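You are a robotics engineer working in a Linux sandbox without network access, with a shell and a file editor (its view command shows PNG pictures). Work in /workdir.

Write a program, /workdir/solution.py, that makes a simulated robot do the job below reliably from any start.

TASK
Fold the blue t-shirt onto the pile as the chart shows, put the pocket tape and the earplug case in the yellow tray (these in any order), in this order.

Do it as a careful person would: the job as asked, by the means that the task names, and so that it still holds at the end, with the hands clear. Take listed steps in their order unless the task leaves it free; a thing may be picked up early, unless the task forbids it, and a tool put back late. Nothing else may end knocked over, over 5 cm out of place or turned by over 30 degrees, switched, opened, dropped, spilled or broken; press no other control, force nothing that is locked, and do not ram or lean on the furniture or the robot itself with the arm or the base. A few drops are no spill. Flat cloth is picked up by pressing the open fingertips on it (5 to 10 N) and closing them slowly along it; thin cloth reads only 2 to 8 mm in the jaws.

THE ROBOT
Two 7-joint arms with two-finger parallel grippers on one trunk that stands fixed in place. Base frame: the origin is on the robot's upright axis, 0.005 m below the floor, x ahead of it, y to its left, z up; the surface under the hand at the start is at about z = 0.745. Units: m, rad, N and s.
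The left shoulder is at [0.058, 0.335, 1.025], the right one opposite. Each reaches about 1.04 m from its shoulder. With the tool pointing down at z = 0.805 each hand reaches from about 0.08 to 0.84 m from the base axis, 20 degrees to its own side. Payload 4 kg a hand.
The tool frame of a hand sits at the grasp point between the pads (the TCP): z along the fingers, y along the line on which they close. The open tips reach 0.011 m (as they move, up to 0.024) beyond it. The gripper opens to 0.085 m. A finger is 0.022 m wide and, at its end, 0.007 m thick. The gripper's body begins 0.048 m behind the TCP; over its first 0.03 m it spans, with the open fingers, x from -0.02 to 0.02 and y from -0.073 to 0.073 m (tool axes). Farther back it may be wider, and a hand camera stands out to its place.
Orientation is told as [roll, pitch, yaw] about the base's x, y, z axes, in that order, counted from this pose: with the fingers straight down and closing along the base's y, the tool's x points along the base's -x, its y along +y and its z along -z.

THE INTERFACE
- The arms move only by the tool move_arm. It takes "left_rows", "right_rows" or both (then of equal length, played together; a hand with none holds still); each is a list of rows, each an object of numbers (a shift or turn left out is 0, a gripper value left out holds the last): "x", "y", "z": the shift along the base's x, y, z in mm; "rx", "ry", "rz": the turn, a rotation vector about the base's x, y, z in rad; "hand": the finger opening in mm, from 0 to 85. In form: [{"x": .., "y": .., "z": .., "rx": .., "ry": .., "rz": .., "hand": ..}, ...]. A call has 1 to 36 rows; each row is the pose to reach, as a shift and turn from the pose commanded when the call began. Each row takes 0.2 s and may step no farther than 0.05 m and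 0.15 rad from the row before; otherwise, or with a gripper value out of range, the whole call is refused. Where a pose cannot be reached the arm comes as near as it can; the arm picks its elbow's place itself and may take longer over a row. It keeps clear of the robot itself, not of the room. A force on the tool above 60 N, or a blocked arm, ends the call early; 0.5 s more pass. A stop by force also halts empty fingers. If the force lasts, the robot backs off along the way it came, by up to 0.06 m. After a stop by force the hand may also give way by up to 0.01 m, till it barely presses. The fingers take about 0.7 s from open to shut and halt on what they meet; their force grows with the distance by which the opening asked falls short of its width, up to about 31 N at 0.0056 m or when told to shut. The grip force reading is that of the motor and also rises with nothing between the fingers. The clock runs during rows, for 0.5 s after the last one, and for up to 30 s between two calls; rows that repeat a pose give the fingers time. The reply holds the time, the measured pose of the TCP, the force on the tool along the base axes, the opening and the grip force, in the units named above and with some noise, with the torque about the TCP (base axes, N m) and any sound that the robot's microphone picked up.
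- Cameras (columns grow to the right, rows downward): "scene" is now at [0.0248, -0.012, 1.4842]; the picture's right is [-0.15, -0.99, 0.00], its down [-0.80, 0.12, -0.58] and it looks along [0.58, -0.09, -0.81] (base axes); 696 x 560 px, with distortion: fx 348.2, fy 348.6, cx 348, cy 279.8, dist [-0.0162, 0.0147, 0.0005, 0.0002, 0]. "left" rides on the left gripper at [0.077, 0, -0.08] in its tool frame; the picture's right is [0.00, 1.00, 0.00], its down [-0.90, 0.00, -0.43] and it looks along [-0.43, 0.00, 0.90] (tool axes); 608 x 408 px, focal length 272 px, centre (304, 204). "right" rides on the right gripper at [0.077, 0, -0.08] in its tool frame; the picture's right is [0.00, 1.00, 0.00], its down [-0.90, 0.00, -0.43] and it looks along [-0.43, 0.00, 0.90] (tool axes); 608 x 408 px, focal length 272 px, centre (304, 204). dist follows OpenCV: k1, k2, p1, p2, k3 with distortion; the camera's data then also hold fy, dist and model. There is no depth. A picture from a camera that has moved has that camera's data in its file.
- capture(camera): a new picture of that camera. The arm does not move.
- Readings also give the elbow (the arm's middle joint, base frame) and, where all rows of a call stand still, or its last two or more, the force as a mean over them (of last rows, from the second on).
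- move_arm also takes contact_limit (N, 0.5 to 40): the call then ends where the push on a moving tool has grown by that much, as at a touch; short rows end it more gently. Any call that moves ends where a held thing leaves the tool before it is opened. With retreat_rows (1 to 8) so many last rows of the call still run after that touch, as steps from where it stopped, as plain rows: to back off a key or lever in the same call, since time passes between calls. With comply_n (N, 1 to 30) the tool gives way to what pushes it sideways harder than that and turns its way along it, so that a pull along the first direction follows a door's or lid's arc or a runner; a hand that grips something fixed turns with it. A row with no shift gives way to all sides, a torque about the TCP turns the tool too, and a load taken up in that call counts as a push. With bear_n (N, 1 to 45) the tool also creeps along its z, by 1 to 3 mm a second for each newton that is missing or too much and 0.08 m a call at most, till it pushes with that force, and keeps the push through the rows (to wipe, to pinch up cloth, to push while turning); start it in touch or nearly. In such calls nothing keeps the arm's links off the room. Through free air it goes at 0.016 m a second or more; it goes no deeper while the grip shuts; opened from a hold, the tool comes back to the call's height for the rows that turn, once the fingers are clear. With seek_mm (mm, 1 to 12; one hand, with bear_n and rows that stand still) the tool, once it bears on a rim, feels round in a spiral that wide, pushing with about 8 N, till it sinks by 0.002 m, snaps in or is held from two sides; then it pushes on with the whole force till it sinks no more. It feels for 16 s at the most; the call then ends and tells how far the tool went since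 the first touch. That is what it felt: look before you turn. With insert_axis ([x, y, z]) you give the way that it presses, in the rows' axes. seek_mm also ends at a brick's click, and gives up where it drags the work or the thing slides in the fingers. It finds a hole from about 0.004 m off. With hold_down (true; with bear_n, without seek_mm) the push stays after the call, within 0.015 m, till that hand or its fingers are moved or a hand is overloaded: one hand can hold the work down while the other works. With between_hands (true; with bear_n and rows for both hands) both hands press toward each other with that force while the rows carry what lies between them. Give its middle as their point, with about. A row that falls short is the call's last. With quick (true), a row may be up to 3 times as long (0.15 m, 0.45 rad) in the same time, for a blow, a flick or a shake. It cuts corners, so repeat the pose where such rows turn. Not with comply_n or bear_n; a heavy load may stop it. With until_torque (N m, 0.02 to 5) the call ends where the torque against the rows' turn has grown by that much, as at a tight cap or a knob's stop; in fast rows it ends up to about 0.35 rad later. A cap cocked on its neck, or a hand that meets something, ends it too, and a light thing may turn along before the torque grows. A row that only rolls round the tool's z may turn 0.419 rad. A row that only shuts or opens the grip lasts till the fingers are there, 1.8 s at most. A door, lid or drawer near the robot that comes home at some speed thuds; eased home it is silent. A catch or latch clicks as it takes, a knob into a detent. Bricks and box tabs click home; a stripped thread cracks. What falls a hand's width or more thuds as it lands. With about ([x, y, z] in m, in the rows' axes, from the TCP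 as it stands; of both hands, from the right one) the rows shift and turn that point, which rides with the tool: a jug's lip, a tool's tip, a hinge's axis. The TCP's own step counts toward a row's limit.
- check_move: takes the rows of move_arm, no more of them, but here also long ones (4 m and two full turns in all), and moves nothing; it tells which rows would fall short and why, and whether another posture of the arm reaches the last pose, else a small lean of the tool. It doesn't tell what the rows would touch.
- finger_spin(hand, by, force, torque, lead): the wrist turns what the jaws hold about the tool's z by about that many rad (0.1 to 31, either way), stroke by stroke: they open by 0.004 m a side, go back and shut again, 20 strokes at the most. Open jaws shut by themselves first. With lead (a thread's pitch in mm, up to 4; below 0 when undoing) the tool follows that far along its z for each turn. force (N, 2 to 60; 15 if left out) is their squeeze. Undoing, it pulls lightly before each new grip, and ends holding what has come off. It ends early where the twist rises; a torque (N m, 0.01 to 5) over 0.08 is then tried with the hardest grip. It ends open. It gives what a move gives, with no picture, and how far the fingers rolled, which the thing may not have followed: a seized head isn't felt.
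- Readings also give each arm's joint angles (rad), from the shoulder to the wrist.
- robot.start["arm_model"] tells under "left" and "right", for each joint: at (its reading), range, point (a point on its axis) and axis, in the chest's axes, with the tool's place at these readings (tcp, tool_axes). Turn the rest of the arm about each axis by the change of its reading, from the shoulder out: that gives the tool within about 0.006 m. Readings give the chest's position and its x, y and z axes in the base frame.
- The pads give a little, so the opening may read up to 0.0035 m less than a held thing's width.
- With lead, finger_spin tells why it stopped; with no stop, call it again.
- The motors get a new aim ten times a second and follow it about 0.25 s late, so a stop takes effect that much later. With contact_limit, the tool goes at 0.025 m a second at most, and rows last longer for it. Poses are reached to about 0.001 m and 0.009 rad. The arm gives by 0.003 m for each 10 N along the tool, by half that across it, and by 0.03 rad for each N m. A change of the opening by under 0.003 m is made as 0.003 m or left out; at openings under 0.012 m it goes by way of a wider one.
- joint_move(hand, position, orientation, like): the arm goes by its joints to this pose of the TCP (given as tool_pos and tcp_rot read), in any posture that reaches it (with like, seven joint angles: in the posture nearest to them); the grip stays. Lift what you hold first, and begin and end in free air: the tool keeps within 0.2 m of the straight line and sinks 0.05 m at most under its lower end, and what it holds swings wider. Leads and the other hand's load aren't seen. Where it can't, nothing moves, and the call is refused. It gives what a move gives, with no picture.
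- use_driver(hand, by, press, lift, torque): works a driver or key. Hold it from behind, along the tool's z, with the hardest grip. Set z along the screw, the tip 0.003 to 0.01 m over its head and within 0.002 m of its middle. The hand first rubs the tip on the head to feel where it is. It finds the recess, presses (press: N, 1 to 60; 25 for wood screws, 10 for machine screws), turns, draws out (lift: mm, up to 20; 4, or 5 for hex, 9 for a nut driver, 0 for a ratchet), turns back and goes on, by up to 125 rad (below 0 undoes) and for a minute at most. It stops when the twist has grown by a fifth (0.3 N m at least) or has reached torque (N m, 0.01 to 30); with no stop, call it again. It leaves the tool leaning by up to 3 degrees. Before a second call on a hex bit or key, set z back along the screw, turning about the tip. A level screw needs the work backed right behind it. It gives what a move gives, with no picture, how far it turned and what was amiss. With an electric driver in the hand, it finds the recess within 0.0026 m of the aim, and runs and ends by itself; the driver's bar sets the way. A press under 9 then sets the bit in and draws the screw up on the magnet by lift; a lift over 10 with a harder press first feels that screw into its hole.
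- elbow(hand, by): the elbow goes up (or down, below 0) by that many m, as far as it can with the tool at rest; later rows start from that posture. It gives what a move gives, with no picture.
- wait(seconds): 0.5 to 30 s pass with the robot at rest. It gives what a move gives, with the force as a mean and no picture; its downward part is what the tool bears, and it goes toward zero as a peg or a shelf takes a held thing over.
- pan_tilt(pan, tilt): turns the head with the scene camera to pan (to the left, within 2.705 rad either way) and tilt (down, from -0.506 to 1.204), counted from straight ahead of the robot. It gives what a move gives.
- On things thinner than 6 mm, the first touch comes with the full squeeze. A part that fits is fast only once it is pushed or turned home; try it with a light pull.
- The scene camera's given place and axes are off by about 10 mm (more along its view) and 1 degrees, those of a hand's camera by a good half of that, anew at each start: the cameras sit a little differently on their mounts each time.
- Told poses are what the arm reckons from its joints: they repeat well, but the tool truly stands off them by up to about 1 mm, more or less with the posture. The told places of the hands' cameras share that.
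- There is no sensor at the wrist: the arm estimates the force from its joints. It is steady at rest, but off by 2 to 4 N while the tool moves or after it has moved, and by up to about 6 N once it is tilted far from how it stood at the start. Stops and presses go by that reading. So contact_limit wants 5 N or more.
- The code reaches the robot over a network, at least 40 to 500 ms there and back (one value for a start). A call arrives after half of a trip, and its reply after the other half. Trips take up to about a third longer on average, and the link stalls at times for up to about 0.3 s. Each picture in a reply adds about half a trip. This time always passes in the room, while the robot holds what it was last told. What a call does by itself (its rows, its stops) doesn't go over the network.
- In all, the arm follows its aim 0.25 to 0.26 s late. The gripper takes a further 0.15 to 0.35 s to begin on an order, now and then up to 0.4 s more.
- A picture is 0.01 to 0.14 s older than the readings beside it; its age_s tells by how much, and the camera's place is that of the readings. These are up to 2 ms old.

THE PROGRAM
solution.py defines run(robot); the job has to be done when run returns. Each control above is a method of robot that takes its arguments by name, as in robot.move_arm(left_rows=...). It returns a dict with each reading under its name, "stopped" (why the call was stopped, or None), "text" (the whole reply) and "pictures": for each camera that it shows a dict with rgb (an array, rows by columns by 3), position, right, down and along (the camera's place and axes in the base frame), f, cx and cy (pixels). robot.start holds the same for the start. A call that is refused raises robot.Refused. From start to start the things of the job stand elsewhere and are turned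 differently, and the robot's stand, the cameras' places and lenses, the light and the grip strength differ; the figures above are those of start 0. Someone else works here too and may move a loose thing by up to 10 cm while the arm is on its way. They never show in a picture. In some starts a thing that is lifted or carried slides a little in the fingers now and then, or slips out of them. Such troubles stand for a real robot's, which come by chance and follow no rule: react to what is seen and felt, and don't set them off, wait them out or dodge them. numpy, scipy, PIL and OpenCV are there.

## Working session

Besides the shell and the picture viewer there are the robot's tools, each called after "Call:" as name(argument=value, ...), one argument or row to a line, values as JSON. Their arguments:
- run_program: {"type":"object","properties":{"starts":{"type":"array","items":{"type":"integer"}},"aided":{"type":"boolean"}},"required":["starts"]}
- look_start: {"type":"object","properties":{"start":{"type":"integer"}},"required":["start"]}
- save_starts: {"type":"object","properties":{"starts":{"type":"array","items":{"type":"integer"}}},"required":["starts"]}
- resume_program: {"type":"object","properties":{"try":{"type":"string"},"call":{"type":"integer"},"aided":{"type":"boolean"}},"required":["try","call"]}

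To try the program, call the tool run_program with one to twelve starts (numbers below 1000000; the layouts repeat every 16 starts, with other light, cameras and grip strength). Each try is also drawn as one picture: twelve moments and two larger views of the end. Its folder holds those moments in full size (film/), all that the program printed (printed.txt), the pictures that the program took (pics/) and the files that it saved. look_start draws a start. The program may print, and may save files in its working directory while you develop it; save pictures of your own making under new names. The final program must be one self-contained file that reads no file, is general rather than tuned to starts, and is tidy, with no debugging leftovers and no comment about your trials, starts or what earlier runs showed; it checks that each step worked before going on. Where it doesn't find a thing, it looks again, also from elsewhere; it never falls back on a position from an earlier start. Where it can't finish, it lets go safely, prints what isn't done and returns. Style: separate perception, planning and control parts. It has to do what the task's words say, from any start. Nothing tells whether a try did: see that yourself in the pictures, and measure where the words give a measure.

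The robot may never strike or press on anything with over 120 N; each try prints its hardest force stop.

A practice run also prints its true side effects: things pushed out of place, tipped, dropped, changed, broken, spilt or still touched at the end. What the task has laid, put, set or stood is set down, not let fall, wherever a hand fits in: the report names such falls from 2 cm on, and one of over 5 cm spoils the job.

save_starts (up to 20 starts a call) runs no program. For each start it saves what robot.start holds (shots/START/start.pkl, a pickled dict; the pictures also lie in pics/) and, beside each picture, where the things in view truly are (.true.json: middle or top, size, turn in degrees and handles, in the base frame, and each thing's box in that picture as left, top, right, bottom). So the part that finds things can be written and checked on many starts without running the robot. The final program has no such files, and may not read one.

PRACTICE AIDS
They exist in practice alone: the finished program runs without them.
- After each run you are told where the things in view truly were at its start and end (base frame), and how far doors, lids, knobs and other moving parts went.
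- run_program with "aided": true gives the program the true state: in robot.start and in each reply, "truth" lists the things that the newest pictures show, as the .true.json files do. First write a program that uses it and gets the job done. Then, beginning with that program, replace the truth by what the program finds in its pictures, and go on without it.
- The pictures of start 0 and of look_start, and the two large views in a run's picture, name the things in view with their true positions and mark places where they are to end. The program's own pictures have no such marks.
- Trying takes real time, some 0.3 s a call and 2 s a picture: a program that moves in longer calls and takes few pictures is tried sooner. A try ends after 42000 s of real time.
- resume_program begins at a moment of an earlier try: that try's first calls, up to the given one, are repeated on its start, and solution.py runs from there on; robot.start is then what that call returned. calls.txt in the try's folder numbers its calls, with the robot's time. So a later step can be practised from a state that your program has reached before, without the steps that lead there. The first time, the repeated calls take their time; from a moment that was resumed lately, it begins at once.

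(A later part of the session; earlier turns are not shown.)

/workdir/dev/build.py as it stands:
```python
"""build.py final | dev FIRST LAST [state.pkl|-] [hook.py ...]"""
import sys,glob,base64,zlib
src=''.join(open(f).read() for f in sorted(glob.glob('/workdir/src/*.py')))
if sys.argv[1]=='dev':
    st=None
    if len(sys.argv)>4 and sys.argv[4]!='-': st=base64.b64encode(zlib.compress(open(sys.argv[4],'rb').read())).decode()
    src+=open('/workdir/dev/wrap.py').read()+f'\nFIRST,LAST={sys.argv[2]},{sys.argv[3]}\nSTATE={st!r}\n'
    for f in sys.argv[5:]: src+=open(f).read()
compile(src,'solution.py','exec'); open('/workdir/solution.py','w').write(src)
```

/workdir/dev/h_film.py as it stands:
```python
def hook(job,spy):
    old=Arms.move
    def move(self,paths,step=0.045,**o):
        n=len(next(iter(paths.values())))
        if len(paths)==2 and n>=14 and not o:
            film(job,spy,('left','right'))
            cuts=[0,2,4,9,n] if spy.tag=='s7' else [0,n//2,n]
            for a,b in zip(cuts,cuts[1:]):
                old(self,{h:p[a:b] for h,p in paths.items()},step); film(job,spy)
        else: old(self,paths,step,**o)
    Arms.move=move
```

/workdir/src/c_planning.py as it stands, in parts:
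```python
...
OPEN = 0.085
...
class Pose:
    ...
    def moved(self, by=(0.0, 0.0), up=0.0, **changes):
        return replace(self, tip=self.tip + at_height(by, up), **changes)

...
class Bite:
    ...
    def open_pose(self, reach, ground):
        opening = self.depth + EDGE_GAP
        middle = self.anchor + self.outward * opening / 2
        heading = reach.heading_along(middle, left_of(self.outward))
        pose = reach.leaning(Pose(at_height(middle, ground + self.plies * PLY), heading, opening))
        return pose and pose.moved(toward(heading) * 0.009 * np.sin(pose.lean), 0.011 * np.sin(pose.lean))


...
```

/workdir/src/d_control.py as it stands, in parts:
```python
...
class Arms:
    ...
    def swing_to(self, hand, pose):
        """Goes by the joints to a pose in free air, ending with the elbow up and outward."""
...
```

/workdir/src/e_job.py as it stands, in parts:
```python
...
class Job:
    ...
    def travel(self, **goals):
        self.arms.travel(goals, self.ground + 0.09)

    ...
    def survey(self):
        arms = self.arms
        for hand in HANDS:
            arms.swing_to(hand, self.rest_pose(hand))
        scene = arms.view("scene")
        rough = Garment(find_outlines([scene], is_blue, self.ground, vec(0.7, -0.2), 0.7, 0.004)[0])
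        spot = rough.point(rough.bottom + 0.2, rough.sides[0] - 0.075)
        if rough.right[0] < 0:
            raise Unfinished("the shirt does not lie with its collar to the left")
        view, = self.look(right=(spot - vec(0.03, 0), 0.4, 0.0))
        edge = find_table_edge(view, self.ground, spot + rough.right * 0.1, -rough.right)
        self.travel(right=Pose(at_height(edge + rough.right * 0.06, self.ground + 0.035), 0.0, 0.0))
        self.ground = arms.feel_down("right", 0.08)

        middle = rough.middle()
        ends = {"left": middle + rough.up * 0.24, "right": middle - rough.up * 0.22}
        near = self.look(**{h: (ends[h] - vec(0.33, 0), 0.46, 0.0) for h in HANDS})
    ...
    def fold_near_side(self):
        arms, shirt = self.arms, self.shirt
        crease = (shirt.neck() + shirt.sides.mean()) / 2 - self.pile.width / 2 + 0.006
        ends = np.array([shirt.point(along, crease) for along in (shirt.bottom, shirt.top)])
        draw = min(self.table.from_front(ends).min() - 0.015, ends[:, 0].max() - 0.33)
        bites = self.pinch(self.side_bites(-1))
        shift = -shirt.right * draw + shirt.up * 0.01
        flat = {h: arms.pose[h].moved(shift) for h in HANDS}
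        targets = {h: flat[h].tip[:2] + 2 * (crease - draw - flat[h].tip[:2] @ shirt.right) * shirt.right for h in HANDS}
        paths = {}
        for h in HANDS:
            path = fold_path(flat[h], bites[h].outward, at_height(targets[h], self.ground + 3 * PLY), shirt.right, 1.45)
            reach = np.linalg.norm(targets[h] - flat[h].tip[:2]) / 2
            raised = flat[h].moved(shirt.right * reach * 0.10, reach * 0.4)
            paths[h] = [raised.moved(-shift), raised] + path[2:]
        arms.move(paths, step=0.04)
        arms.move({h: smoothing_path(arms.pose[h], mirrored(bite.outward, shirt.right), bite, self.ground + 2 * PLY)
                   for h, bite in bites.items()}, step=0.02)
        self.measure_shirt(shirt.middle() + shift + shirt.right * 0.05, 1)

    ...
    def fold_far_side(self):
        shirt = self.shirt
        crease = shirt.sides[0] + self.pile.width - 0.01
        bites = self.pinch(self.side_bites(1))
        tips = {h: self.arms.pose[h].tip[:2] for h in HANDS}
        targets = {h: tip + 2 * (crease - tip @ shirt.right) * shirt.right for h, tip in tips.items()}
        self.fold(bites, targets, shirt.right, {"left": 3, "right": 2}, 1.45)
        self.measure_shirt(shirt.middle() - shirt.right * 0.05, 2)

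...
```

View /tmp/a.png

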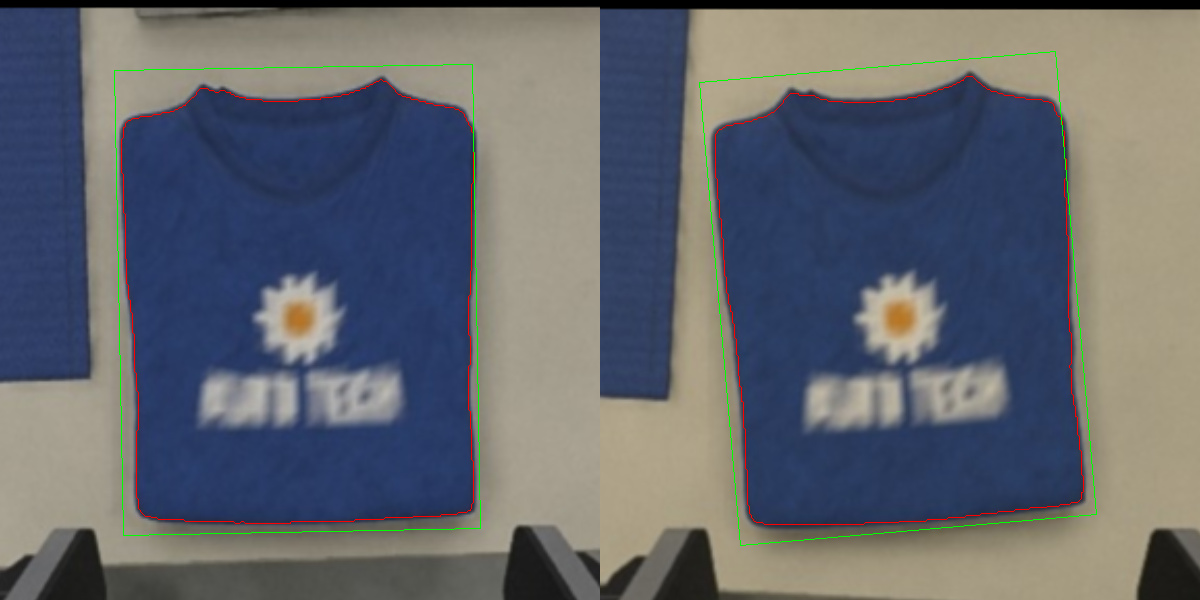

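```bash
cd /workdir; python3 - <<'EOF'
s=open('src/e_job.py').read()
s=s.replace("- self.pile.width / 2 + 0.006","- self.pile.width / 2 - 0.003").replace("self.pile.width - 0.01","self.pile.width + 0.005")
s=s.replace("""        arms = self.arms
        self.travel(**{h: b.open_pose""","""        arms = self.arms
        self.travel(**{h: b.open_pose(arms.reach[h], self.ground).moved(up=0.16, opening=OPEN)
                       for h, b in bites.items()})
        for h in bites:
            q = arms.reading[h + "_joint angles"]
            if q[1] < 0 or q[5] < 0 or abs(q[2]) > 1.5:
                arms.swing_to(h, arms.pose[h])
        self.travel(**{h: b.open_pose""")
open('src/e_job.py','w').write(s)
EOF
python3 dev/build.py dev 0 10 - dev/h_film.py
```

```text
(no output)
```

Call:
run_program(
  starts=[0,4,12,15],
  aided=true,
)

```text
start 0: the program ran to its end; ended at 181 s after 101 calls; force stops 0; side effects: ww tray was pushed out of place; picture: runs/008_start0/film.png
truly, at the start (base frame, m): blue t-shirt middle [0.732, -0.195, 0.747], its own corners (two of the hem, then the upper outer ends) [[0.981, -0.563, 0.747], [0.484, -0.563, 0.747], [0.37, -0.013, 0.747], [1.094, -0.013, 0.746]], the middle of its top edge [0.732, 0.118, 0.747], 100% lying open; pocket tape middle [0.387, 0.184, 0.758], turned -173.0 degrees; yellow tray top [0.537, 0.229, 0.749], turned -90.0 degrees; earplug case middle [0.394, 0.355, 0.755], turned 70.0 degrees; yellow tray middle [0.537, 0.229, 0.76], turned -90.0 degrees
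truly, at the end (base frame, m): blue t-shirt middle [0.491, -0.065, 0.752], its own corners (two of the hem, then the upper outer ends) [[0.732, -0.366, 0.747], [0.442, -0.426, 0.756], [0.568, 0.112, 0.752], [0.394, 0.106, 0.763]], the middle of its top edge [0.485, 0.247, 0.747], 57% lying open; pocket tape middle [0.465, 0.394, 0.758], turned -90.0 degrees; yellow tray top [0.745, 0.361, 0.749], turned -90.0 degrees; folded t-shirt middle [0.569, -0.753, 0.774], turned -86.0 degrees; folded t-shirt middle [0.585, -0.756, 0.754], turned -89.0 degrees
FAILED in fold_hem_up Refused('it found no way there; nothing moved')
real 453

start 4: the program ran to its end; ended at 184 s after 101 calls; force stops 0; side effects: ww tray was pushed out of place; picture: runs/008_start4/film.png
truly, at the start (base frame, m): blue t-shirt middle [0.759, -0.153, 0.735], its own corners (two of the hem, then the upper outer ends) [[1.018, -0.513, 0.734], [0.521, -0.527, 0.734], [0.392, 0.019, 0.734], [1.116, 0.04, 0.734]], the middle of its top edge [0.75, 0.16, 0.734], 100% lying open; pocket tape middle [0.455, 0.119, 0.745], turned -89.0 degrees; yellow tray top [0.552, 0.266, 0.736], turned -88.0 degrees; earplug case middle [0.497, 0.417, 0.742], turned -22.0 degrees; yellow tray middle [0.552, 0.266, 0.747], turned -88.0 degrees
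truly, at the end (base frame, m): blue t-shirt middle [0.516, -0.056, 0.74], its own corners (two of the hem, then the upper outer ends) [[0.771, -0.35, 0.738], [0.494, -0.417, 0.753], [0.586, 0.119, 0.743], [0.423, 0.114, 0.75]], the middle of its top edge [0.506, 0.251, 0.734], 56% lying open; pocket tape middle [0.379, 0.421, 0.745], turned 92.0 degrees; yellow tray top [0.752, 0.398, 0.736], turned -88.0 degrees; earplug case middle [0.497, 0.417, 0.742], turned -22.0 degrees; folded t-shirt middle [0.583, -0.704, 0.762], turned -89.0 degrees; folded t-shirt middle [0.601, -0.712, 0.742], turned -91.0 degrees
FAILED in fold_hem_up Refused('it found no way there; nothing moved')
real 503

start 12: the program ran to its end; ended at 32 s after 16 calls; force stops 0; side effects: none; picture: runs/008_start12/film.png
truly, at the start (base frame, m): blue t-shirt middle [0.762, -0.294, 0.747], its own corners (two of the hem, then the upper outer ends) [[0.992, -0.673, 0.747], [0.495, -0.649, 0.747], [0.41, -0.094, 0.747], [1.133, -0.13, 0.746]], the middle of its top edge [0.778, 0.019, 0.747], 100% lying open; pocket tape middle [0.456, 0.038, 0.758], turned -86.0 degrees; yellow tray top [0.589, 0.14, 0.749], turned -93.0 degrees; earplug case middle [0.491, 0.26, 0.755], turned -162.0 degrees; yellow tray middle [0.589, 0.14, 0.76], turned -93.0 degrees
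truly, at the end (base frame, m): blue t-shirt middle [0.762, -0.294, 0.747], its own corners (two of the hem, then the upper outer ends) [[0.992, -0.673, 0.747], [0.495, -0.649, 0.747], [0.41, -0.094, 0.747], [1.133, -0.13, 0.746]], the middle of its top edge [0.778, 0.019, 0.747], 100% lying open; pocket tape middle [0.456, 0.038, 0.758], turned -86.0 degrees; yellow tray top [0.589, 0.14, 0.749], turned -93.0 degrees; earplug case middle [0.491, 0.26, 0.755], turned -162.0 degrees; yellow tray middle [0.589, 0.14, 0.76], turned -93.0 degrees
FAILED in survey TypeError("unsupported operand type(s) for -: 'NoneType' and 'float'")
real 25

start 15: the program ran to its end; ended at 93 s after 42 calls; force stops 0; side effects: none; picture: runs/008_start15/film.png
truly, at the start (base frame, m): blue t-shirt middle [0.719, -0.238, 0.735], its own corners (two of the hem, then the upper outer ends) [[0.982, -0.596, 0.735], [0.485, -0.615, 0.735], [0.351, -0.07, 0.734], [1.074, -0.042, 0.734]], the middle of its top edge [0.707, 0.075, 0.735], 100% lying open; pocket tape middle [0.35, 0.121, 0.746], turned -78.0 degrees; yellow tray top [0.508, 0.179, 0.737], turned -88.0 degrees; earplug case middle [0.445, 0.286, 0.743], turned 16.0 degrees; yellow tray middle [0.508, 0.179, 0.748], turned -88.0 degrees
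truly, at the end (base frame, m): blue t-shirt middle [0.719, -0.238, 0.735], its own corners (two of the hem, then the upper outer ends) [[0.982, -0.596, 0.735], [0.485, -0.615, 0.735], [0.351, -0.07, 0.734], [1.074, -0.042, 0.734]], the middle of its top edge [0.707, 0.075, 0.735], 100% lying open; pocket tape middle [0.35, 0.121, 0.746], turned -78.0 degrees; yellow tray top [0.508, 0.179, 0.737], turned -88.0 degrees; earplug case middle [0.337, 0.342, 0.743], turned -178.0 degrees; yellow tray middle [0.508, 0.179, 0.748], turned -88.0 degrees
FAILED in make_room Unfinished('a move fell short (out of reach)')
real 70
```

```bash
cd /workdir && ls && wc -l src/*.py dev/*.py && cat src/a_head.py src/b_perception.py
```

```text
dev
pics
runs
shots
solution.py
src
start0
   57 src/a_head.py
  275 src/b_perception.py
  219 src/c_planning.py
  118 src/d_control.py
  319 src/e_job.py
   64 dev/base.py
    9 dev/build.py
   15 dev/common.py
   22 dev/e1.py
   32 dev/e2.py
   15 dev/e3.py
   11 dev/h_film.py
   24 dev/kin.py
   20 dev/lib.py
   19 dev/mont.py
   24 dev/vis.py
   59 dev/wrap.py
 1302 total
"""Fold a t-shirt onto its pile, then put the pocket tape and the earplug case in the tray."""
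from dataclasses import dataclass, replace

import cv2
import numpy as np
from scipy import ndimage
from scipy.optimize import least_squares, minimize
from scipy.spatial.transform import Rotation

HANDS = ("left", "right")
UP = np.array([0.0, 0.0, 1.0])


class Unfinished(Exception):
    """A step did not work and cannot be made good."""


def vec(*values):
    return np.array(values, float)


def unit(v):
    return np.asarray(v, float) / np.linalg.norm(v)


def toward(angle):
    """The level unit vector at this bearing."""
    return vec(np.cos(angle), np.sin(angle))


def bearing(v):
    return float(np.arctan2(v[1], v[0]))


def left_of(v):
    return vec(-v[1], v[0])


def wrap(angle, period=2 * np.pi):
    return (angle + period / 2) % period - period / 2


def at_height(xy, z):
    """Level points, one or many, with a height added."""
    xy = np.asarray(xy, float)[..., :2]
    return np.concatenate([xy, np.full(xy.shape[:-1] + (1,), z)], axis=-1)


def turn(rotvec):
    return Rotation.from_rotvec(rotvec).as_matrix()


def turn_between(first, second):
    """The rotation vector that takes one orientation to another."""
    return Rotation.from_matrix(second @ first.T).as_rotvec()


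# ======================================================================================
# Perception: from pictures to outlines and places in the base frame
# ======================================================================================

CAMERA_IN_TOOL = vec(0.077, 0.0, -0.08)
CAMERA_AXES_IN_TOOL = np.array([[0, 1, 0], [-0.9021, 0, -0.4316], [-0.4316, 0, 0.9021]])
CAMERA_PITCH = 0.4463


@dataclass
class Mount:
    """How a hand camera sits off its told place, and the pixels of the open fingertips."""
    shift: np.ndarray
    roll: float
    tips: np.ndarray


def find_mount(picture):
    """Calibrates a hand camera on the edges of the wide open fingertips in its picture."""
    face, inner, outer, tip = 0.010, 0.0425, 0.0505, 0.0097
    ends = [((face, inner + 0.001, tip), (face, outer - 0.001, tip)),
            ((face - 0.001, inner, tip), (face - 0.013, inner, tip)),
            ((face, outer, tip - 0.001), (face, outer, tip - 0.010))]
    edges = np.array([[np.linspace(a, b, 12) * vec(1, side, 1) for a, b in ends] for side in (-1, 1)])

    def pixels(points, error=np.zeros(4)):
        ray = (points - CAMERA_IN_TOOL - error[:3]) @ CAMERA_AXES_IN_TOOL.T @ turn(UP * error[3])
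        return ray[..., :2] / ray[..., 2:] * picture["f"] + vec(picture["cx"], picture["cy"]) - 0.5

    image = cv2.GaussianBlur(np.log(picture["rgb"].astype(np.float32) + 12), (0, 0), 1.0)
    slope_x, slope_y = cv2.Sobel(image, -1, 1, 0), cv2.Sobel(image, -1, 0, 1)
    search, zoom, shifts = 45, 4, []
    for finger in pixels(edges):
        score = 0
        for edge in finger:
            normal = left_of(unit(edge[-1] - edge[0]))
            slope = (slope_x * normal[0] + slope_y * normal[1]).astype(np.float32)
            patches = [cv2.getRectSubPix(slope, (2 * search + 1,) * 2, p.tolist()) for p in edge]
            score = score + np.log(np.linalg.norm(np.mean(patches, axis=0), axis=-1) + 0.05)
        score = cv2.resize(score, None, fx=zoom, fy=zoom, interpolation=cv2.INTER_CUBIC)
        row, column = np.unravel_index(score.argmax(), score.shape)
        shifts.append((vec(column, row) + 0.5) / zoom - 0.5 - search)
    middles = edges.mean(axis=(1, 2))
    error = least_squares(lambda e: (pixels(middles, e) - pixels(middles) - shifts).ravel(), np.zeros(4)).x
    return Mount(error[:3], error[3], pixels(edges[:, 0, 0], error))


class View:
    """One picture with the geometry of its camera."""

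    def __init__(self, picture, mount=None):
        self.rgb = cv2.GaussianBlur(picture["rgb"].astype(np.float32), (0, 0), 0.6)
        self.place = vec(*picture["position"])
        self.axes = np.array([picture["right"], picture["down"], picture["along"]], float)
        self.focal = vec(picture["f"], picture.get("fy", picture["f"]))
        self.centre = vec(picture["cx"], picture["cy"]) - 0.5
        self.distortion = picture.get("dist", np.zeros(5))
        self.mount = mount
        if mount:
            self.place = self.place + self.axes.T @ CAMERA_AXES_IN_TOOL @ mount.shift
            self.axes = turn(UP * mount.roll).T @ self.axes

    def colours(self, points):
        """The colours at a grid of points, and which of the points are in sight."""
        ray = (points - self.place) @ self.axes.T
        depth = np.maximum(ray[..., 2], 0.01)
        x, y = np.clip(ray[..., 0] / depth, -2, 2), np.clip(ray[..., 1] / depth, -2, 2)
        k1, k2, p1, p2, k3 = self.distortion
        r2 = x * x + y * y
        gain = 1 + r2 * (k1 + r2 * (k2 + r2 * k3))
        u = (x * gain + 2 * p1 * x * y + p2 * (r2 + 2 * x * x)) * self.focal[0] + self.centre[0]
        v = (y * gain + 2 * p2 * x * y + p1 * (r2 + 2 * y * y)) * self.focal[1] + self.centre[1]
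        rows, columns = self.rgb.shape[:2]
        seen = (ray[..., 2] > 0.01) & (u > 0) & (u < columns - 1) & (v > 0) & (v < rows - 1)
        if self.mount:
            (u1, v1), (u2, v2) = self.mount.tips
            seen &= (v < min(v1, v2) - 6) | ((u > u1 + 15) & (u < u2 - 15))
        return cv2.remap(self.rgb, u.astype(np.float32), v.astype(np.float32), cv2.INTER_LINEAR), seen


def excess(first, second):
    return (first - second) / (first + second + 12)


def is_blue(r, g, b):
    return (excess(b, r) > 0.17) & (excess(b, g) > 0.07)


def is_red(r, g, b):
    return (excess(r, g) > 0.27) & (excess(g, b) < 0.25)


def is_green(r, g, b):
    return (excess(g, r) > 0.17) & (excess(g, b) > 0.07)


def is_yellow(r, g, b):
    return (excess(g, b) > 0.25) & (excess(r, g) > -0.03)


def find_outlines(views, colour, height, middle, radius, cell):
    """Outlines of the patches of a colour on a level plane, largest first.

    Each cell of the plane is taken from the view that sees it most steeply."""
    steps = np.arange(-radius, radius, cell)
    grid = at_height(np.stack(np.meshgrid(steps, steps), axis=-1) + middle, height)
    mask, best = np.zeros(grid.shape[:2], bool), np.zeros(grid.shape[:2])
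    for view in views:
        rgb, seen = view.colours(grid)
        steepness = seen * (view.place[2] - height) / np.linalg.norm(grid - view.place, axis=-1)
        mask = np.where(steepness > best, colour(*np.moveaxis(rgb, -1, 0)), mask)
        best = np.maximum(best, steepness)
    mask = cv2.medianBlur(mask.astype(np.uint8), 3)
    contours = cv2.findContours(mask, cv2.RETR_EXTERNAL, cv2.CHAIN_APPROX_NONE)[0]
    return sorted((c[:, 0] * cell - radius + middle for c in contours if len(c) > 8), key=area, reverse=True)


def area(outline):
    return cv2.contourArea(outline.astype(np.float32))


def centroid(outline):
    moments = cv2.moments((outline * 1000).astype(np.float32))
    return vec(moments["m10"], moments["m01"]) / moments["m00"] / 1000


def distance_to(outline, point):
    """How far a point lies outside an outline; below zero inside."""
    return -cv2.pointPolygonTest(outline.astype(np.float32), point.tolist(), True)


def hull(*point_sets):
    return cv2.convexHull(np.vstack(point_sets).astype(np.float32))[:, 0].astype(float)


def farthest(outline, direction):
    """The point where an outline reaches farthest in a direction."""
    reach = outline @ unit(direction)
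    return outline[reach > reach.max() - 0.001].mean(axis=0)


def square_directions(outline):
    """The four directions along which most of an outline runs."""
    cell = np.median(np.abs(np.diff(outline, axis=0)).max(axis=1))
    chords = np.roll(outline, int(0.08 / cell), axis=0) - outline
    angles = np.arctan2(chords[:, 1], chords[:, 0])
    trials = np.arange(0, np.pi / 2, 0.002)
    votes = np.exp(-0.5 * (wrap(angles - trials[:, None], np.pi / 2) / 0.05) ** 2).sum(axis=1)
    return [toward(trials[votes.argmax()] + k * np.pi / 2) for k in range(4)]


class Garment:
    """The outline of a flat or folded shirt; `up` points to its collar, `right` across it."""

    def __init__(self, outline, collar_side=None):
        self.outline = outline
        directions = square_directions(outline)
        if collar_side is None:
            self.up = -max(directions, key=self.straight_length)
        else:
            self.up = max(directions, key=lambda d: d @ collar_side)
        self.right = -left_of(self.up)
        along = outline @ self.up
        self.top = along.max()
        self.bottom = np.median(along[along < along.min() + 0.03])
        self.length = self.top - self.bottom
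        self.sides = self.sides_between(self.bottom + 0.03, self.bottom + 0.28)
        self.width = self.sides[1] - self.sides[0]

    def straight_length(self, direction):
        """How much of the outline lies along its very end in this direction."""
        reach = self.outline @ direction
        return np.mean(reach > np.percentile(reach, 99) - 0.008)

    def sides_between(self, low, high):
        """Where the two side edges run in a stretch of the length."""
        along, across = self.outline @ self.up, self.outline @ self.right
        bands = [across[np.abs(along - at) < 0.005] for at in np.arange(low, high, 0.01)]
        return np.median([(band.min(), band.max()) for band in bands if len(band)], axis=0)

    def point(self, along, across):
        return self.up * along + self.right * across

    def top_at(self, across):
        return (self.outline[np.abs(self.outline @ self.right - across) < 0.004] @ self.up).max()

    def neck(self):
        """Where across the shirt the middle between the two points of the collar lies."""
        points = [farthest(self.outline, self.up + side * 0.25 * self.right) for side in (-1, 1)]
        return np.mean(points, axis=0) @ self.right

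    def middle(self):
        return self.point((self.top + self.bottom) / 2, self.sides.mean())

    def bottom_middle(self):
        return self.point(self.bottom, self.sides.mean())


@dataclass
class Box:
    """The footprint of a rigid thing; `along` is the direction of its longer side."""
    middle: np.ndarray
    along: np.ndarray
    length: float
    width: float

    def corners(self):
        a, b = self.along * self.length / 2, left_of(self.along) * self.width / 2
        return self.middle + np.array([a + b, a - b, -a - b, b - a])


def box_around(outline):
    middle, (a, b), degrees = cv2.minAreaRect((outline * 1000).astype(np.float32))
    along = toward(np.radians(degrees if a > b else degrees + 90))
    return Box(vec(*middle) / 1000, along, max(a, b) / 1000, min(a, b) / 1000)


@dataclass(frozen=True)
class Thing:
    name: str
    colour: object
    length: float
    width: float
    height: float
    outline_height: float


TAPE = Thing("pocket tape", is_red, 0.055, 0.050, 0.026, 0.017)
CASE = Thing("earplug case", is_green, 0.046, 0.034, 0.020, 0.013)
TRAY = Thing("yellow tray", is_yellow, 0.160, 0.130, 0.030, 0.030)
TRAY_WALL, TRAY_FLOOR = 0.005, 0.004


def find_thing(view, thing, ground, middle, radius, tolerance=0.25):
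    """The footprint of the patch that has a thing's colour and about its size, or None."""
    outlines = find_outlines([view], thing.colour, ground + thing.outline_height, middle, radius, radius / 250)
    for box in map(box_around, outlines):
        if max(abs(box.length / thing.length - 1), abs(box.width / thing.width - 1)) < tolerance:
            return box
    return None


def find_table_edge(view, height, start, outward, span=0.09, search=0.35):
    """The point where the bright top ends, going outward from a point on it."""
    steps, offsets = np.arange(0, search, 0.002), np.linspace(-span, span, 40)
    drops = []
    for skew in np.arange(-0.15, 0.15, 0.01):
        line = offsets[:, None] * (left_of(outward) + skew * outward)
        rgb, seen = view.colours(at_height(start + steps[:, None, None] * outward + line, height))
        slope = ndimage.gaussian_filter1d(np.log(rgb[..., 0] + 10), 1.5, axis=0, order=1)
        drops.append(np.percentile(-slope * ndimage.minimum_filter1d(seen, 13, axis=0), 25, axis=1))
    drops = np.max(drops, axis=0)
    if drops.max() < 0.03:
        return None
    first = np.argmax(drops > max(0.03, 0.3 * drops.max()))
    return start + outward * steps[first + drops[first:first + 6].argmax()]


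@dataclass
class Table:
    """The near left corner of the top, and the directions away from the robot and to its left."""
    corner: np.ndarray
    away: np.ndarray
    left: np.ndarray

    def from_front(self, points):
        return (points - self.corner) @ self.away

    def from_left(self, points):
        return (self.corner - points) @ self.left

    def point(self, from_front, from_left):
        return self.corner + self.away * from_front - self.left * from_left
```

```bash
cd /workdir && cat src/c_planning.py src/d_control.py
```

```text
# ======================================================================================
# Planning: grips, paths and free places, from geometry alone
# ======================================================================================

OPEN = 0.085
TIP_BEYOND_TCP = 0.024
PLY = 0.004
EDGE_GAP = 0.008


def tip_shortening(opening):
    """The fingers swing, so open tips reach less far than shut ones."""
    return float(np.interp(opening, [0.0, 0.02, 0.04, 0.06, 0.075, OPEN], [0.0, 0.0006, 0.0025, 0.006, 0.0097, 0.013]))


@dataclass(frozen=True)
class Pose:
    """A hand by the point between its shut fingertips and the bearing of its camera side.

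    The fingers close across the heading. They point down, swung toward the heading by
    `lean` and to the left of it by `tilt`."""
    tip: np.ndarray
    heading: float
    opening: float = OPEN
    lean: float = 0.0
    tilt: float = 0.0

    def axes(self):
        swing = Rotation.from_euler("ZXY", [self.heading, self.tilt, -self.lean])
        return swing.as_matrix() @ np.diag([1.0, -1.0, -1.0])

    def moved(self, by=(0.0, 0.0), up=0.0, **changes):
        return replace(self, tip=self.tip + at_height(by, up), **changes)

    def blend(self, other, share):
        def mix(name):
            return getattr(self, name) + (getattr(other, name) - getattr(self, name)) * share
        return Pose(mix("tip"), mix("heading"), other.opening, mix("lean"), mix("tilt"))


class Reach:
    """What one arm can reach: its wrist stays within a sphere about the shoulder."""

    def __init__(self, model, chest):
        joints = np.array(model["point"]) + chest
        self.shoulder = at_height(joints[0], joints[1][2])
        self.radius = np.linalg.norm(joints[3] - joints[1]) + np.linalg.norm(joints[5] - joints[3]) - 0.025
        self.hand_length = np.linalg.norm(model["tcp"] + chest - joints[5]) + TIP_BEYOND_TCP

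    def bearing_of(self, point):
        return bearing(point[:2] - self.shoulder[:2])

    def holds(self, tip, axes):
        return np.linalg.norm(tip - axes[:, 2] * self.hand_length - self.shoulder) <= self.radius

    def leaning(self, pose, most=1.0):
        """The pose with the least added lean that is within reach, or None."""
        poses = (replace(pose, lean=lean) for lean in np.arange(pose.lean, most, 0.02))
        return next((p for p in poses if self.holds(p.tip, p.axes())), None)

    def tool_frame(self, pose):
        """TCP and axes of a pose; the fingers swing outward as far as the reach demands."""
        axes = pose.axes()
        hinge = unit(np.cross(axes[:, 2], pose.tip - self.shoulder))
        for _ in range(300):
            if self.holds(pose.tip, axes):
                break
            axes = turn(hinge * 0.004) @ axes
        return pose.tip - axes[:, 2] * TIP_BEYOND_TCP, axes

    def heading_along(self, point, direction):
        """Of the two headings along a line, the one that faces away from the shoulder."""
        return self.bearing_of(point) + wrap(bearing(direction) - self.bearing_of(point), np.pi)


def viewing_pose(camera, heading=0.0, ahead=0.0):
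    """The pose that puts the hand camera here, looking down and `ahead` along the heading."""
    pose = Pose(np.zeros(3), heading, lean=CAMERA_PITCH + ahead)
    return replace(pose, tip=camera + pose.axes() @ (UP * TIP_BEYOND_TCP - CAMERA_IN_TOOL))


@dataclass(frozen=True)
class Bite:
    """A grip on the cloth's edge next to a corner.

    One finger stands on the cloth at `anchor`; the other comes from beyond the edge, from
    the side `outward`, and turns a strip of width `depth` up between the pads."""
    corner: np.ndarray
    corner_points: np.ndarray
    outward: np.ndarray
    depth: float
    plies: int
    anchor: np.ndarray = None

    def fitted(self, outline, within=0.07):
        """This bite placed on an outline, or None if the corner is not there."""
        near = outline[np.linalg.norm(outline - self.corner, axis=1) < within]
        if len(near) < 20:
            return None
        corner, sideways = farthest(near, self.corner_points), left_of(self.outward)
        out, side = (near - corner) @ self.outward, (near - corner) @ sideways
        span = np.clip(side[out > -self.depth], -0.04, 0.04)
        middle = (span.min() + span.max()) / 2
        edge = out[np.abs(side - middle) < 0.012].max()
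        return replace(self, corner=corner, anchor=corner + sideways * middle + self.outward * (edge - self.depth))

    def open_pose(self, reach, ground):
        opening = self.depth + EDGE_GAP
        middle = self.anchor + self.outward * opening / 2
        heading = reach.heading_along(middle, left_of(self.outward))
        pose = reach.leaning(Pose(at_height(middle, ground + self.plies * PLY), heading, opening))
        return pose and pose.moved(toward(heading) * 0.009 * np.sin(pose.lean), 0.011 * np.sin(pose.lean))


def choose_bite(reach, outline, corner, corner_points, outward, ground, plies, depth=0.024):
    """A bite as square to the fold as the reach allows: turned round the corner, the hand can lean."""
    options = []
    for swing in np.radians(np.arange(-60, 61, 5)):
        direction = toward(bearing(outward) + swing)
        if direction @ unit(corner_points) > 0.65:
            bite = Bite(corner, unit(corner_points), direction, depth, plies).fitted(outline)
            pose = bite and bite.open_pose(reach, ground)
            if pose:
                options.append((swing ** 2 + 2 * pose.lean ** 2, bite))
    if not options:
        raise Unfinished("a corner of the shirt is out of reach")
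    return min(options, key=lambda option: option[0])[1]


def mirrored(vector, normal):
    return vector - 2 * (vector @ normal) * normal


def arch(angle, roundness):
    """A point on an arch of unit size, between a gable (roundness 1) and a half circle (2)."""
    c, s = np.cos(angle), abs(np.sin(angle))
    return vec(c, s) / (abs(c) ** roundness + s ** roundness) ** (1 / roundness)


def fold_path(start, outward, target, normal, roundness, count=16):
    """Carries a gripped edge over the crease; the hand turns so that the edge lands mirrored."""
    half = (target - start.tip)[:2] / 2
    swing = wrap(bearing(-mirrored(outward, normal)) - bearing(outward))
    path = []
    for share in np.linspace(0, 1, count + 1)[1:]:
        back, high = arch(np.pi * share, roundness)
        rise = high * (np.linalg.norm(half) - 0.004) + share * (target[2] - start.tip[2])
        path.append(start.moved(half * (1 - back), rise, heading=start.heading + swing * share))
    return path


def smoothing_path(start, outward, bite, height):
    """Lets go, and strokes the strip that stood between the pads flat with the inner finger."""
    held = bite.plies * PLY
    opened = start.moved(outward * 0.005, opening=held + 0.012)
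    low = replace(opened, tip=at_height(opened.tip, height + 0.011 * abs(np.sin(start.lean))), tilt=0.0)
    return [replace(start, opening=opened.opening), opened, low.moved(outward * 0.008),
            low.moved(outward * (bite.depth + 0.004)), low.moved(outward * (bite.depth + 0.008), 0.012),
            low.moved(outward * (bite.depth + 0.008), 0.05)]


def turn_over_paths(starts, depth, bundle, pile, pile_top):
    """Lifts the folded shirt by its crease, turns it and lays it print up on the pile."""
    hanging = bundle.length - depth
    first = bundle.bottom_middle() + bundle.up * depth
    last = pile.bottom_middle() + pile.up * depth
    swing = wrap(bearing(pile.up) - bearing(-bundle.up))
    ground = np.mean([pose.tip[2] for pose in starts.values()])
    high = pile_top + hanging + 0.02
    stations = [(first + bundle.up * 0.02, ground + 0.4 * hanging, 0.0, 0.0),
                (first + bundle.up * 0.02, high, 0.35, 0.45),
                (last + pile.up * (hanging + 0.03), high, 1.0, 1.25),
                (last + pile.up * (hanging + 0.03), high - 0.045, 1.0, 1.25)]
    for angle in np.linspace(np.pi / 2, 0, 13)[1:]:
        laid, up = arch(angle, 1.3)
        stations.append((last + pile.up * (1 - laid) * (hanging + 0.01),
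                         pile_top + 0.018 + up * (hanging - 0.035), 1.0, 0.25 + up))
    paths = {}
    for hand, start in starts.items():
        offset = ((start.tip[:2] - first) @ bundle.right) * bundle.right
        side = np.sign(left_of(toward(start.heading)) @ -bundle.up)
        paths[hand] = [replace(start, tip=at_height(middle, z) + turn(UP * swing * share) @ at_height(offset, 0),
                               heading=start.heading + swing * share, tilt=side * tilt)
                       for middle, z, share, tilt in stations]
    return paths


def gap_between(first, second):
    """The least distance between two convex footprints; below zero if they overlap."""
    edges = np.vstack([np.roll(shape, 1, axis=0) - shape for shape in (first, second)])
    normals = np.array([left_of(unit(edge)) for edge in edges]).T
    a, b = first @ normals, second @ normals
    return max((a.min(axis=0) - b.max(axis=0)).max(), (b.min(axis=0) - a.max(axis=0)).max())


def finger_room(box, closing):
    """The footprint of the open fingers round a small thing."""
    return Box(box.middle, closing, np.ptp(box.corners() @ closing) + 0.055, 0.028).corners()


def choose_closing(box, obstacles):
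    """The line to close on: across the thing's width, unless the other way is clearly freer."""
    def room(closing):
        return min([0.012] + [gap_between(finger_room(box, closing), o) for o in obstacles])
    across = left_of(box.along)
    return box.along if room(box.along) > room(across) + 0.002 else across


def parking_place(box, closing, table, obstacles):
    """A free spot along the table's left edge for a small thing, as near the front as can be."""
    along = table.away if abs(box.along @ closing) > 0.7 else table.left
    spots = [replace(box, middle=table.point(front, 0.048), along=along) for front in np.arange(0.048, 0.3, 0.005)]

    def room(spot):
        shape = hull(spot.corners(), finger_room(spot, table.away))
        return min([0.008] + [gap_between(shape, o) for o in obstacles])
    return max(spots, key=room)


# ======================================================================================
# Control: moving the hands, touching and looking
# ======================================================================================

POINTING_DOWN = np.diag([-1.0, 1.0, -1.0])
ROWS_PER_CALL = 36


class Arms:
    """Drives the robot through poses and keeps its latest readings."""

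    def __init__(self, robot):
        self.robot = robot
        self.reading = start = robot.start
        self.reach = {h: Reach(start["arm_model"][h], vec(*start["chest position"])) for h in HANDS}
        self.mount = {h: find_mount(start["pictures"][h]) for h in HANDS}
        self.pose = {h: Pose(self.tip(h), bearing(self.frame(h)[1][:, 0])) for h in HANDS}

    def frame(self, hand):
        axes = Rotation.from_euler("xyz", self.reading[hand + "_tcp_rot"]).as_matrix() @ POINTING_DOWN
        return vec(*self.reading[hand + "_tool_pos"]), axes

    def tip(self, hand):
        tcp, axes = self.frame(hand)
        return tcp + axes[:, 2] * TIP_BEYOND_TCP

    def width(self, hand):
        return self.reading[hand + "_width"]

    def view(self, camera):
        return View(self.robot.capture(camera=camera)["pictures"][camera], self.mount.get(camera))

    def swing_to(self, hand, pose):
        """Goes by the joints to a pose in free air, ending with the elbow up and outward."""
        reach, side = self.reach[hand], 1 if hand == "right" else -1
        tcp, axes = reach.tool_frame(pose)
        ahead = reach.bearing_of(tcp)
        like = [side * ahead - 0.3, 0.7, -0.5, 1.4, 0.35, 0.95, side * wrap(pose.heading - ahead)]
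        angles = Rotation.from_matrix(axes @ POINTING_DOWN).as_euler("xyz")
        self.reading = self.robot.joint_move(hand=hand, position=tcp.tolist(), orientation=angles.tolist(), like=like)
        self.pose[hand] = replace(pose, opening=self.pose[hand].opening)

    def follow(self, paths, step=0.045, **options):
        """Moves hands together through their poses; tells whether they got to the end."""
        rows = self.subdivided(paths, step)
        for first in range(0, len(rows), ROWS_PER_CALL):
            part = rows[first:first + ROWS_PER_CALL]
            shifts = {hand + "_rows": [self.row(hand, poses[hand]) for poses in part] for hand in paths}
            self.reading = self.robot.move_arm(**shifts, **options)
            arrived = not self.reading["stopped"]
            for hand in paths:
                tip = self.tip(hand)
                arrived &= np.linalg.norm(part[-1][hand].tip - tip) < (0.02 if "bear_n" in options else 0.008)
                nearest = min(reversed(part), key=lambda poses: np.linalg.norm(poses[hand].tip - tip))
                self.pose[hand] = replace((part[-1] if arrived else nearest)[hand], tip=tip)
            if not arrived:
                return False
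        return True

    def subdivided(self, paths, step):
        """The paths cut into rows that neither step nor turn too far."""
        rows, last = [], {hand: self.pose[hand] for hand in paths}
        for goals in zip(*paths.values()):
            goals = {hand: self.unwound(hand, last[hand], goal) for hand, goal in zip(paths, goals)}
            count = 1
            while True:
                part = [{h: last[h].blend(goals[h], k / count) for h in paths} for k in range(count + 1)]
                stride = max(self.stride(h, [poses[h] for poses in part], step) for h in paths)
                if stride <= 1:
                    break
                count = max(count + 1, int(count * stride))
            rows, last = rows + part[1:], goals
        return rows

    def unwound(self, hand, last, goal):
        """The goal with its heading counted on from the last one, not passing the wrist's stop."""
        swing = wrap(goal.heading - last.heading)
        if abs(swing) > 1.2:
            before, after = (self.reach[hand].bearing_of(pose.tip) for pose in (last, goal))
            swing = after + wrap(goal.heading - after) - before - wrap(last.heading - before)
        return replace(goal, heading=last.heading + swing)

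    def stride(self, hand, poses, step):
        frames = [self.reach[hand].tool_frame(pose) for pose in poses]
        return max(max(np.linalg.norm(b[0] - a[0]) / step, np.linalg.norm(turn_between(a[1], b[1])) / 0.125)
                   for a, b in zip(frames, frames[1:]))

    def row(self, hand, pose):
        (tcp, axes), (goal, goal_axes) = self.frame(hand), self.reach[hand].tool_frame(pose)
        values = [*(goal - tcp) * 1000, *turn_between(axes, goal_axes), pose.opening * 1000]
        return dict(zip(("x", "y", "z", "rx", "ry", "rz", "hand"), map(float, values)))

    def move(self, paths, step=0.045, **options):
        if not self.follow(paths, step, **options):
            raise Unfinished(f"a move fell short ({self.reading['stopped'] or 'out of reach'})")

    def travel(self, goals, clear):
        """Takes empty hands to their goals, keeping the fingertips above the height `clear`."""
        def raised(pose):
            return pose.moved(up=max(0.0, clear - pose.tip[2]))
        if self.follow({h: [raised(self.pose[h]), raised(goal), goal] for h, goal in goals.items()}):
            return
        for hand, goal in goals.items():
            self.swing_to(hand, raised(goal).moved(up=0.05))
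        self.move({hand: [raised(goal), goal] for hand, goal in goals.items()})

    def feel_down(self, hand, most):
        """Lowers a hand till it touches; gives the height of its tips, or None with no touch."""
        self.follow({hand: [self.pose[hand].moved(up=-most)]}, step=0.004, contact_limit=6)
        return self.tip(hand)[2] if self.reading["stopped"] else None

    def press(self, hands, force):
        self.move({hand: [self.pose[hand]] * 3 for hand in hands}, bear_n=force)

    def set_opening(self, hand, opening):
        self.follow({hand: [replace(self.pose[hand], opening=opening)] * 2})
```

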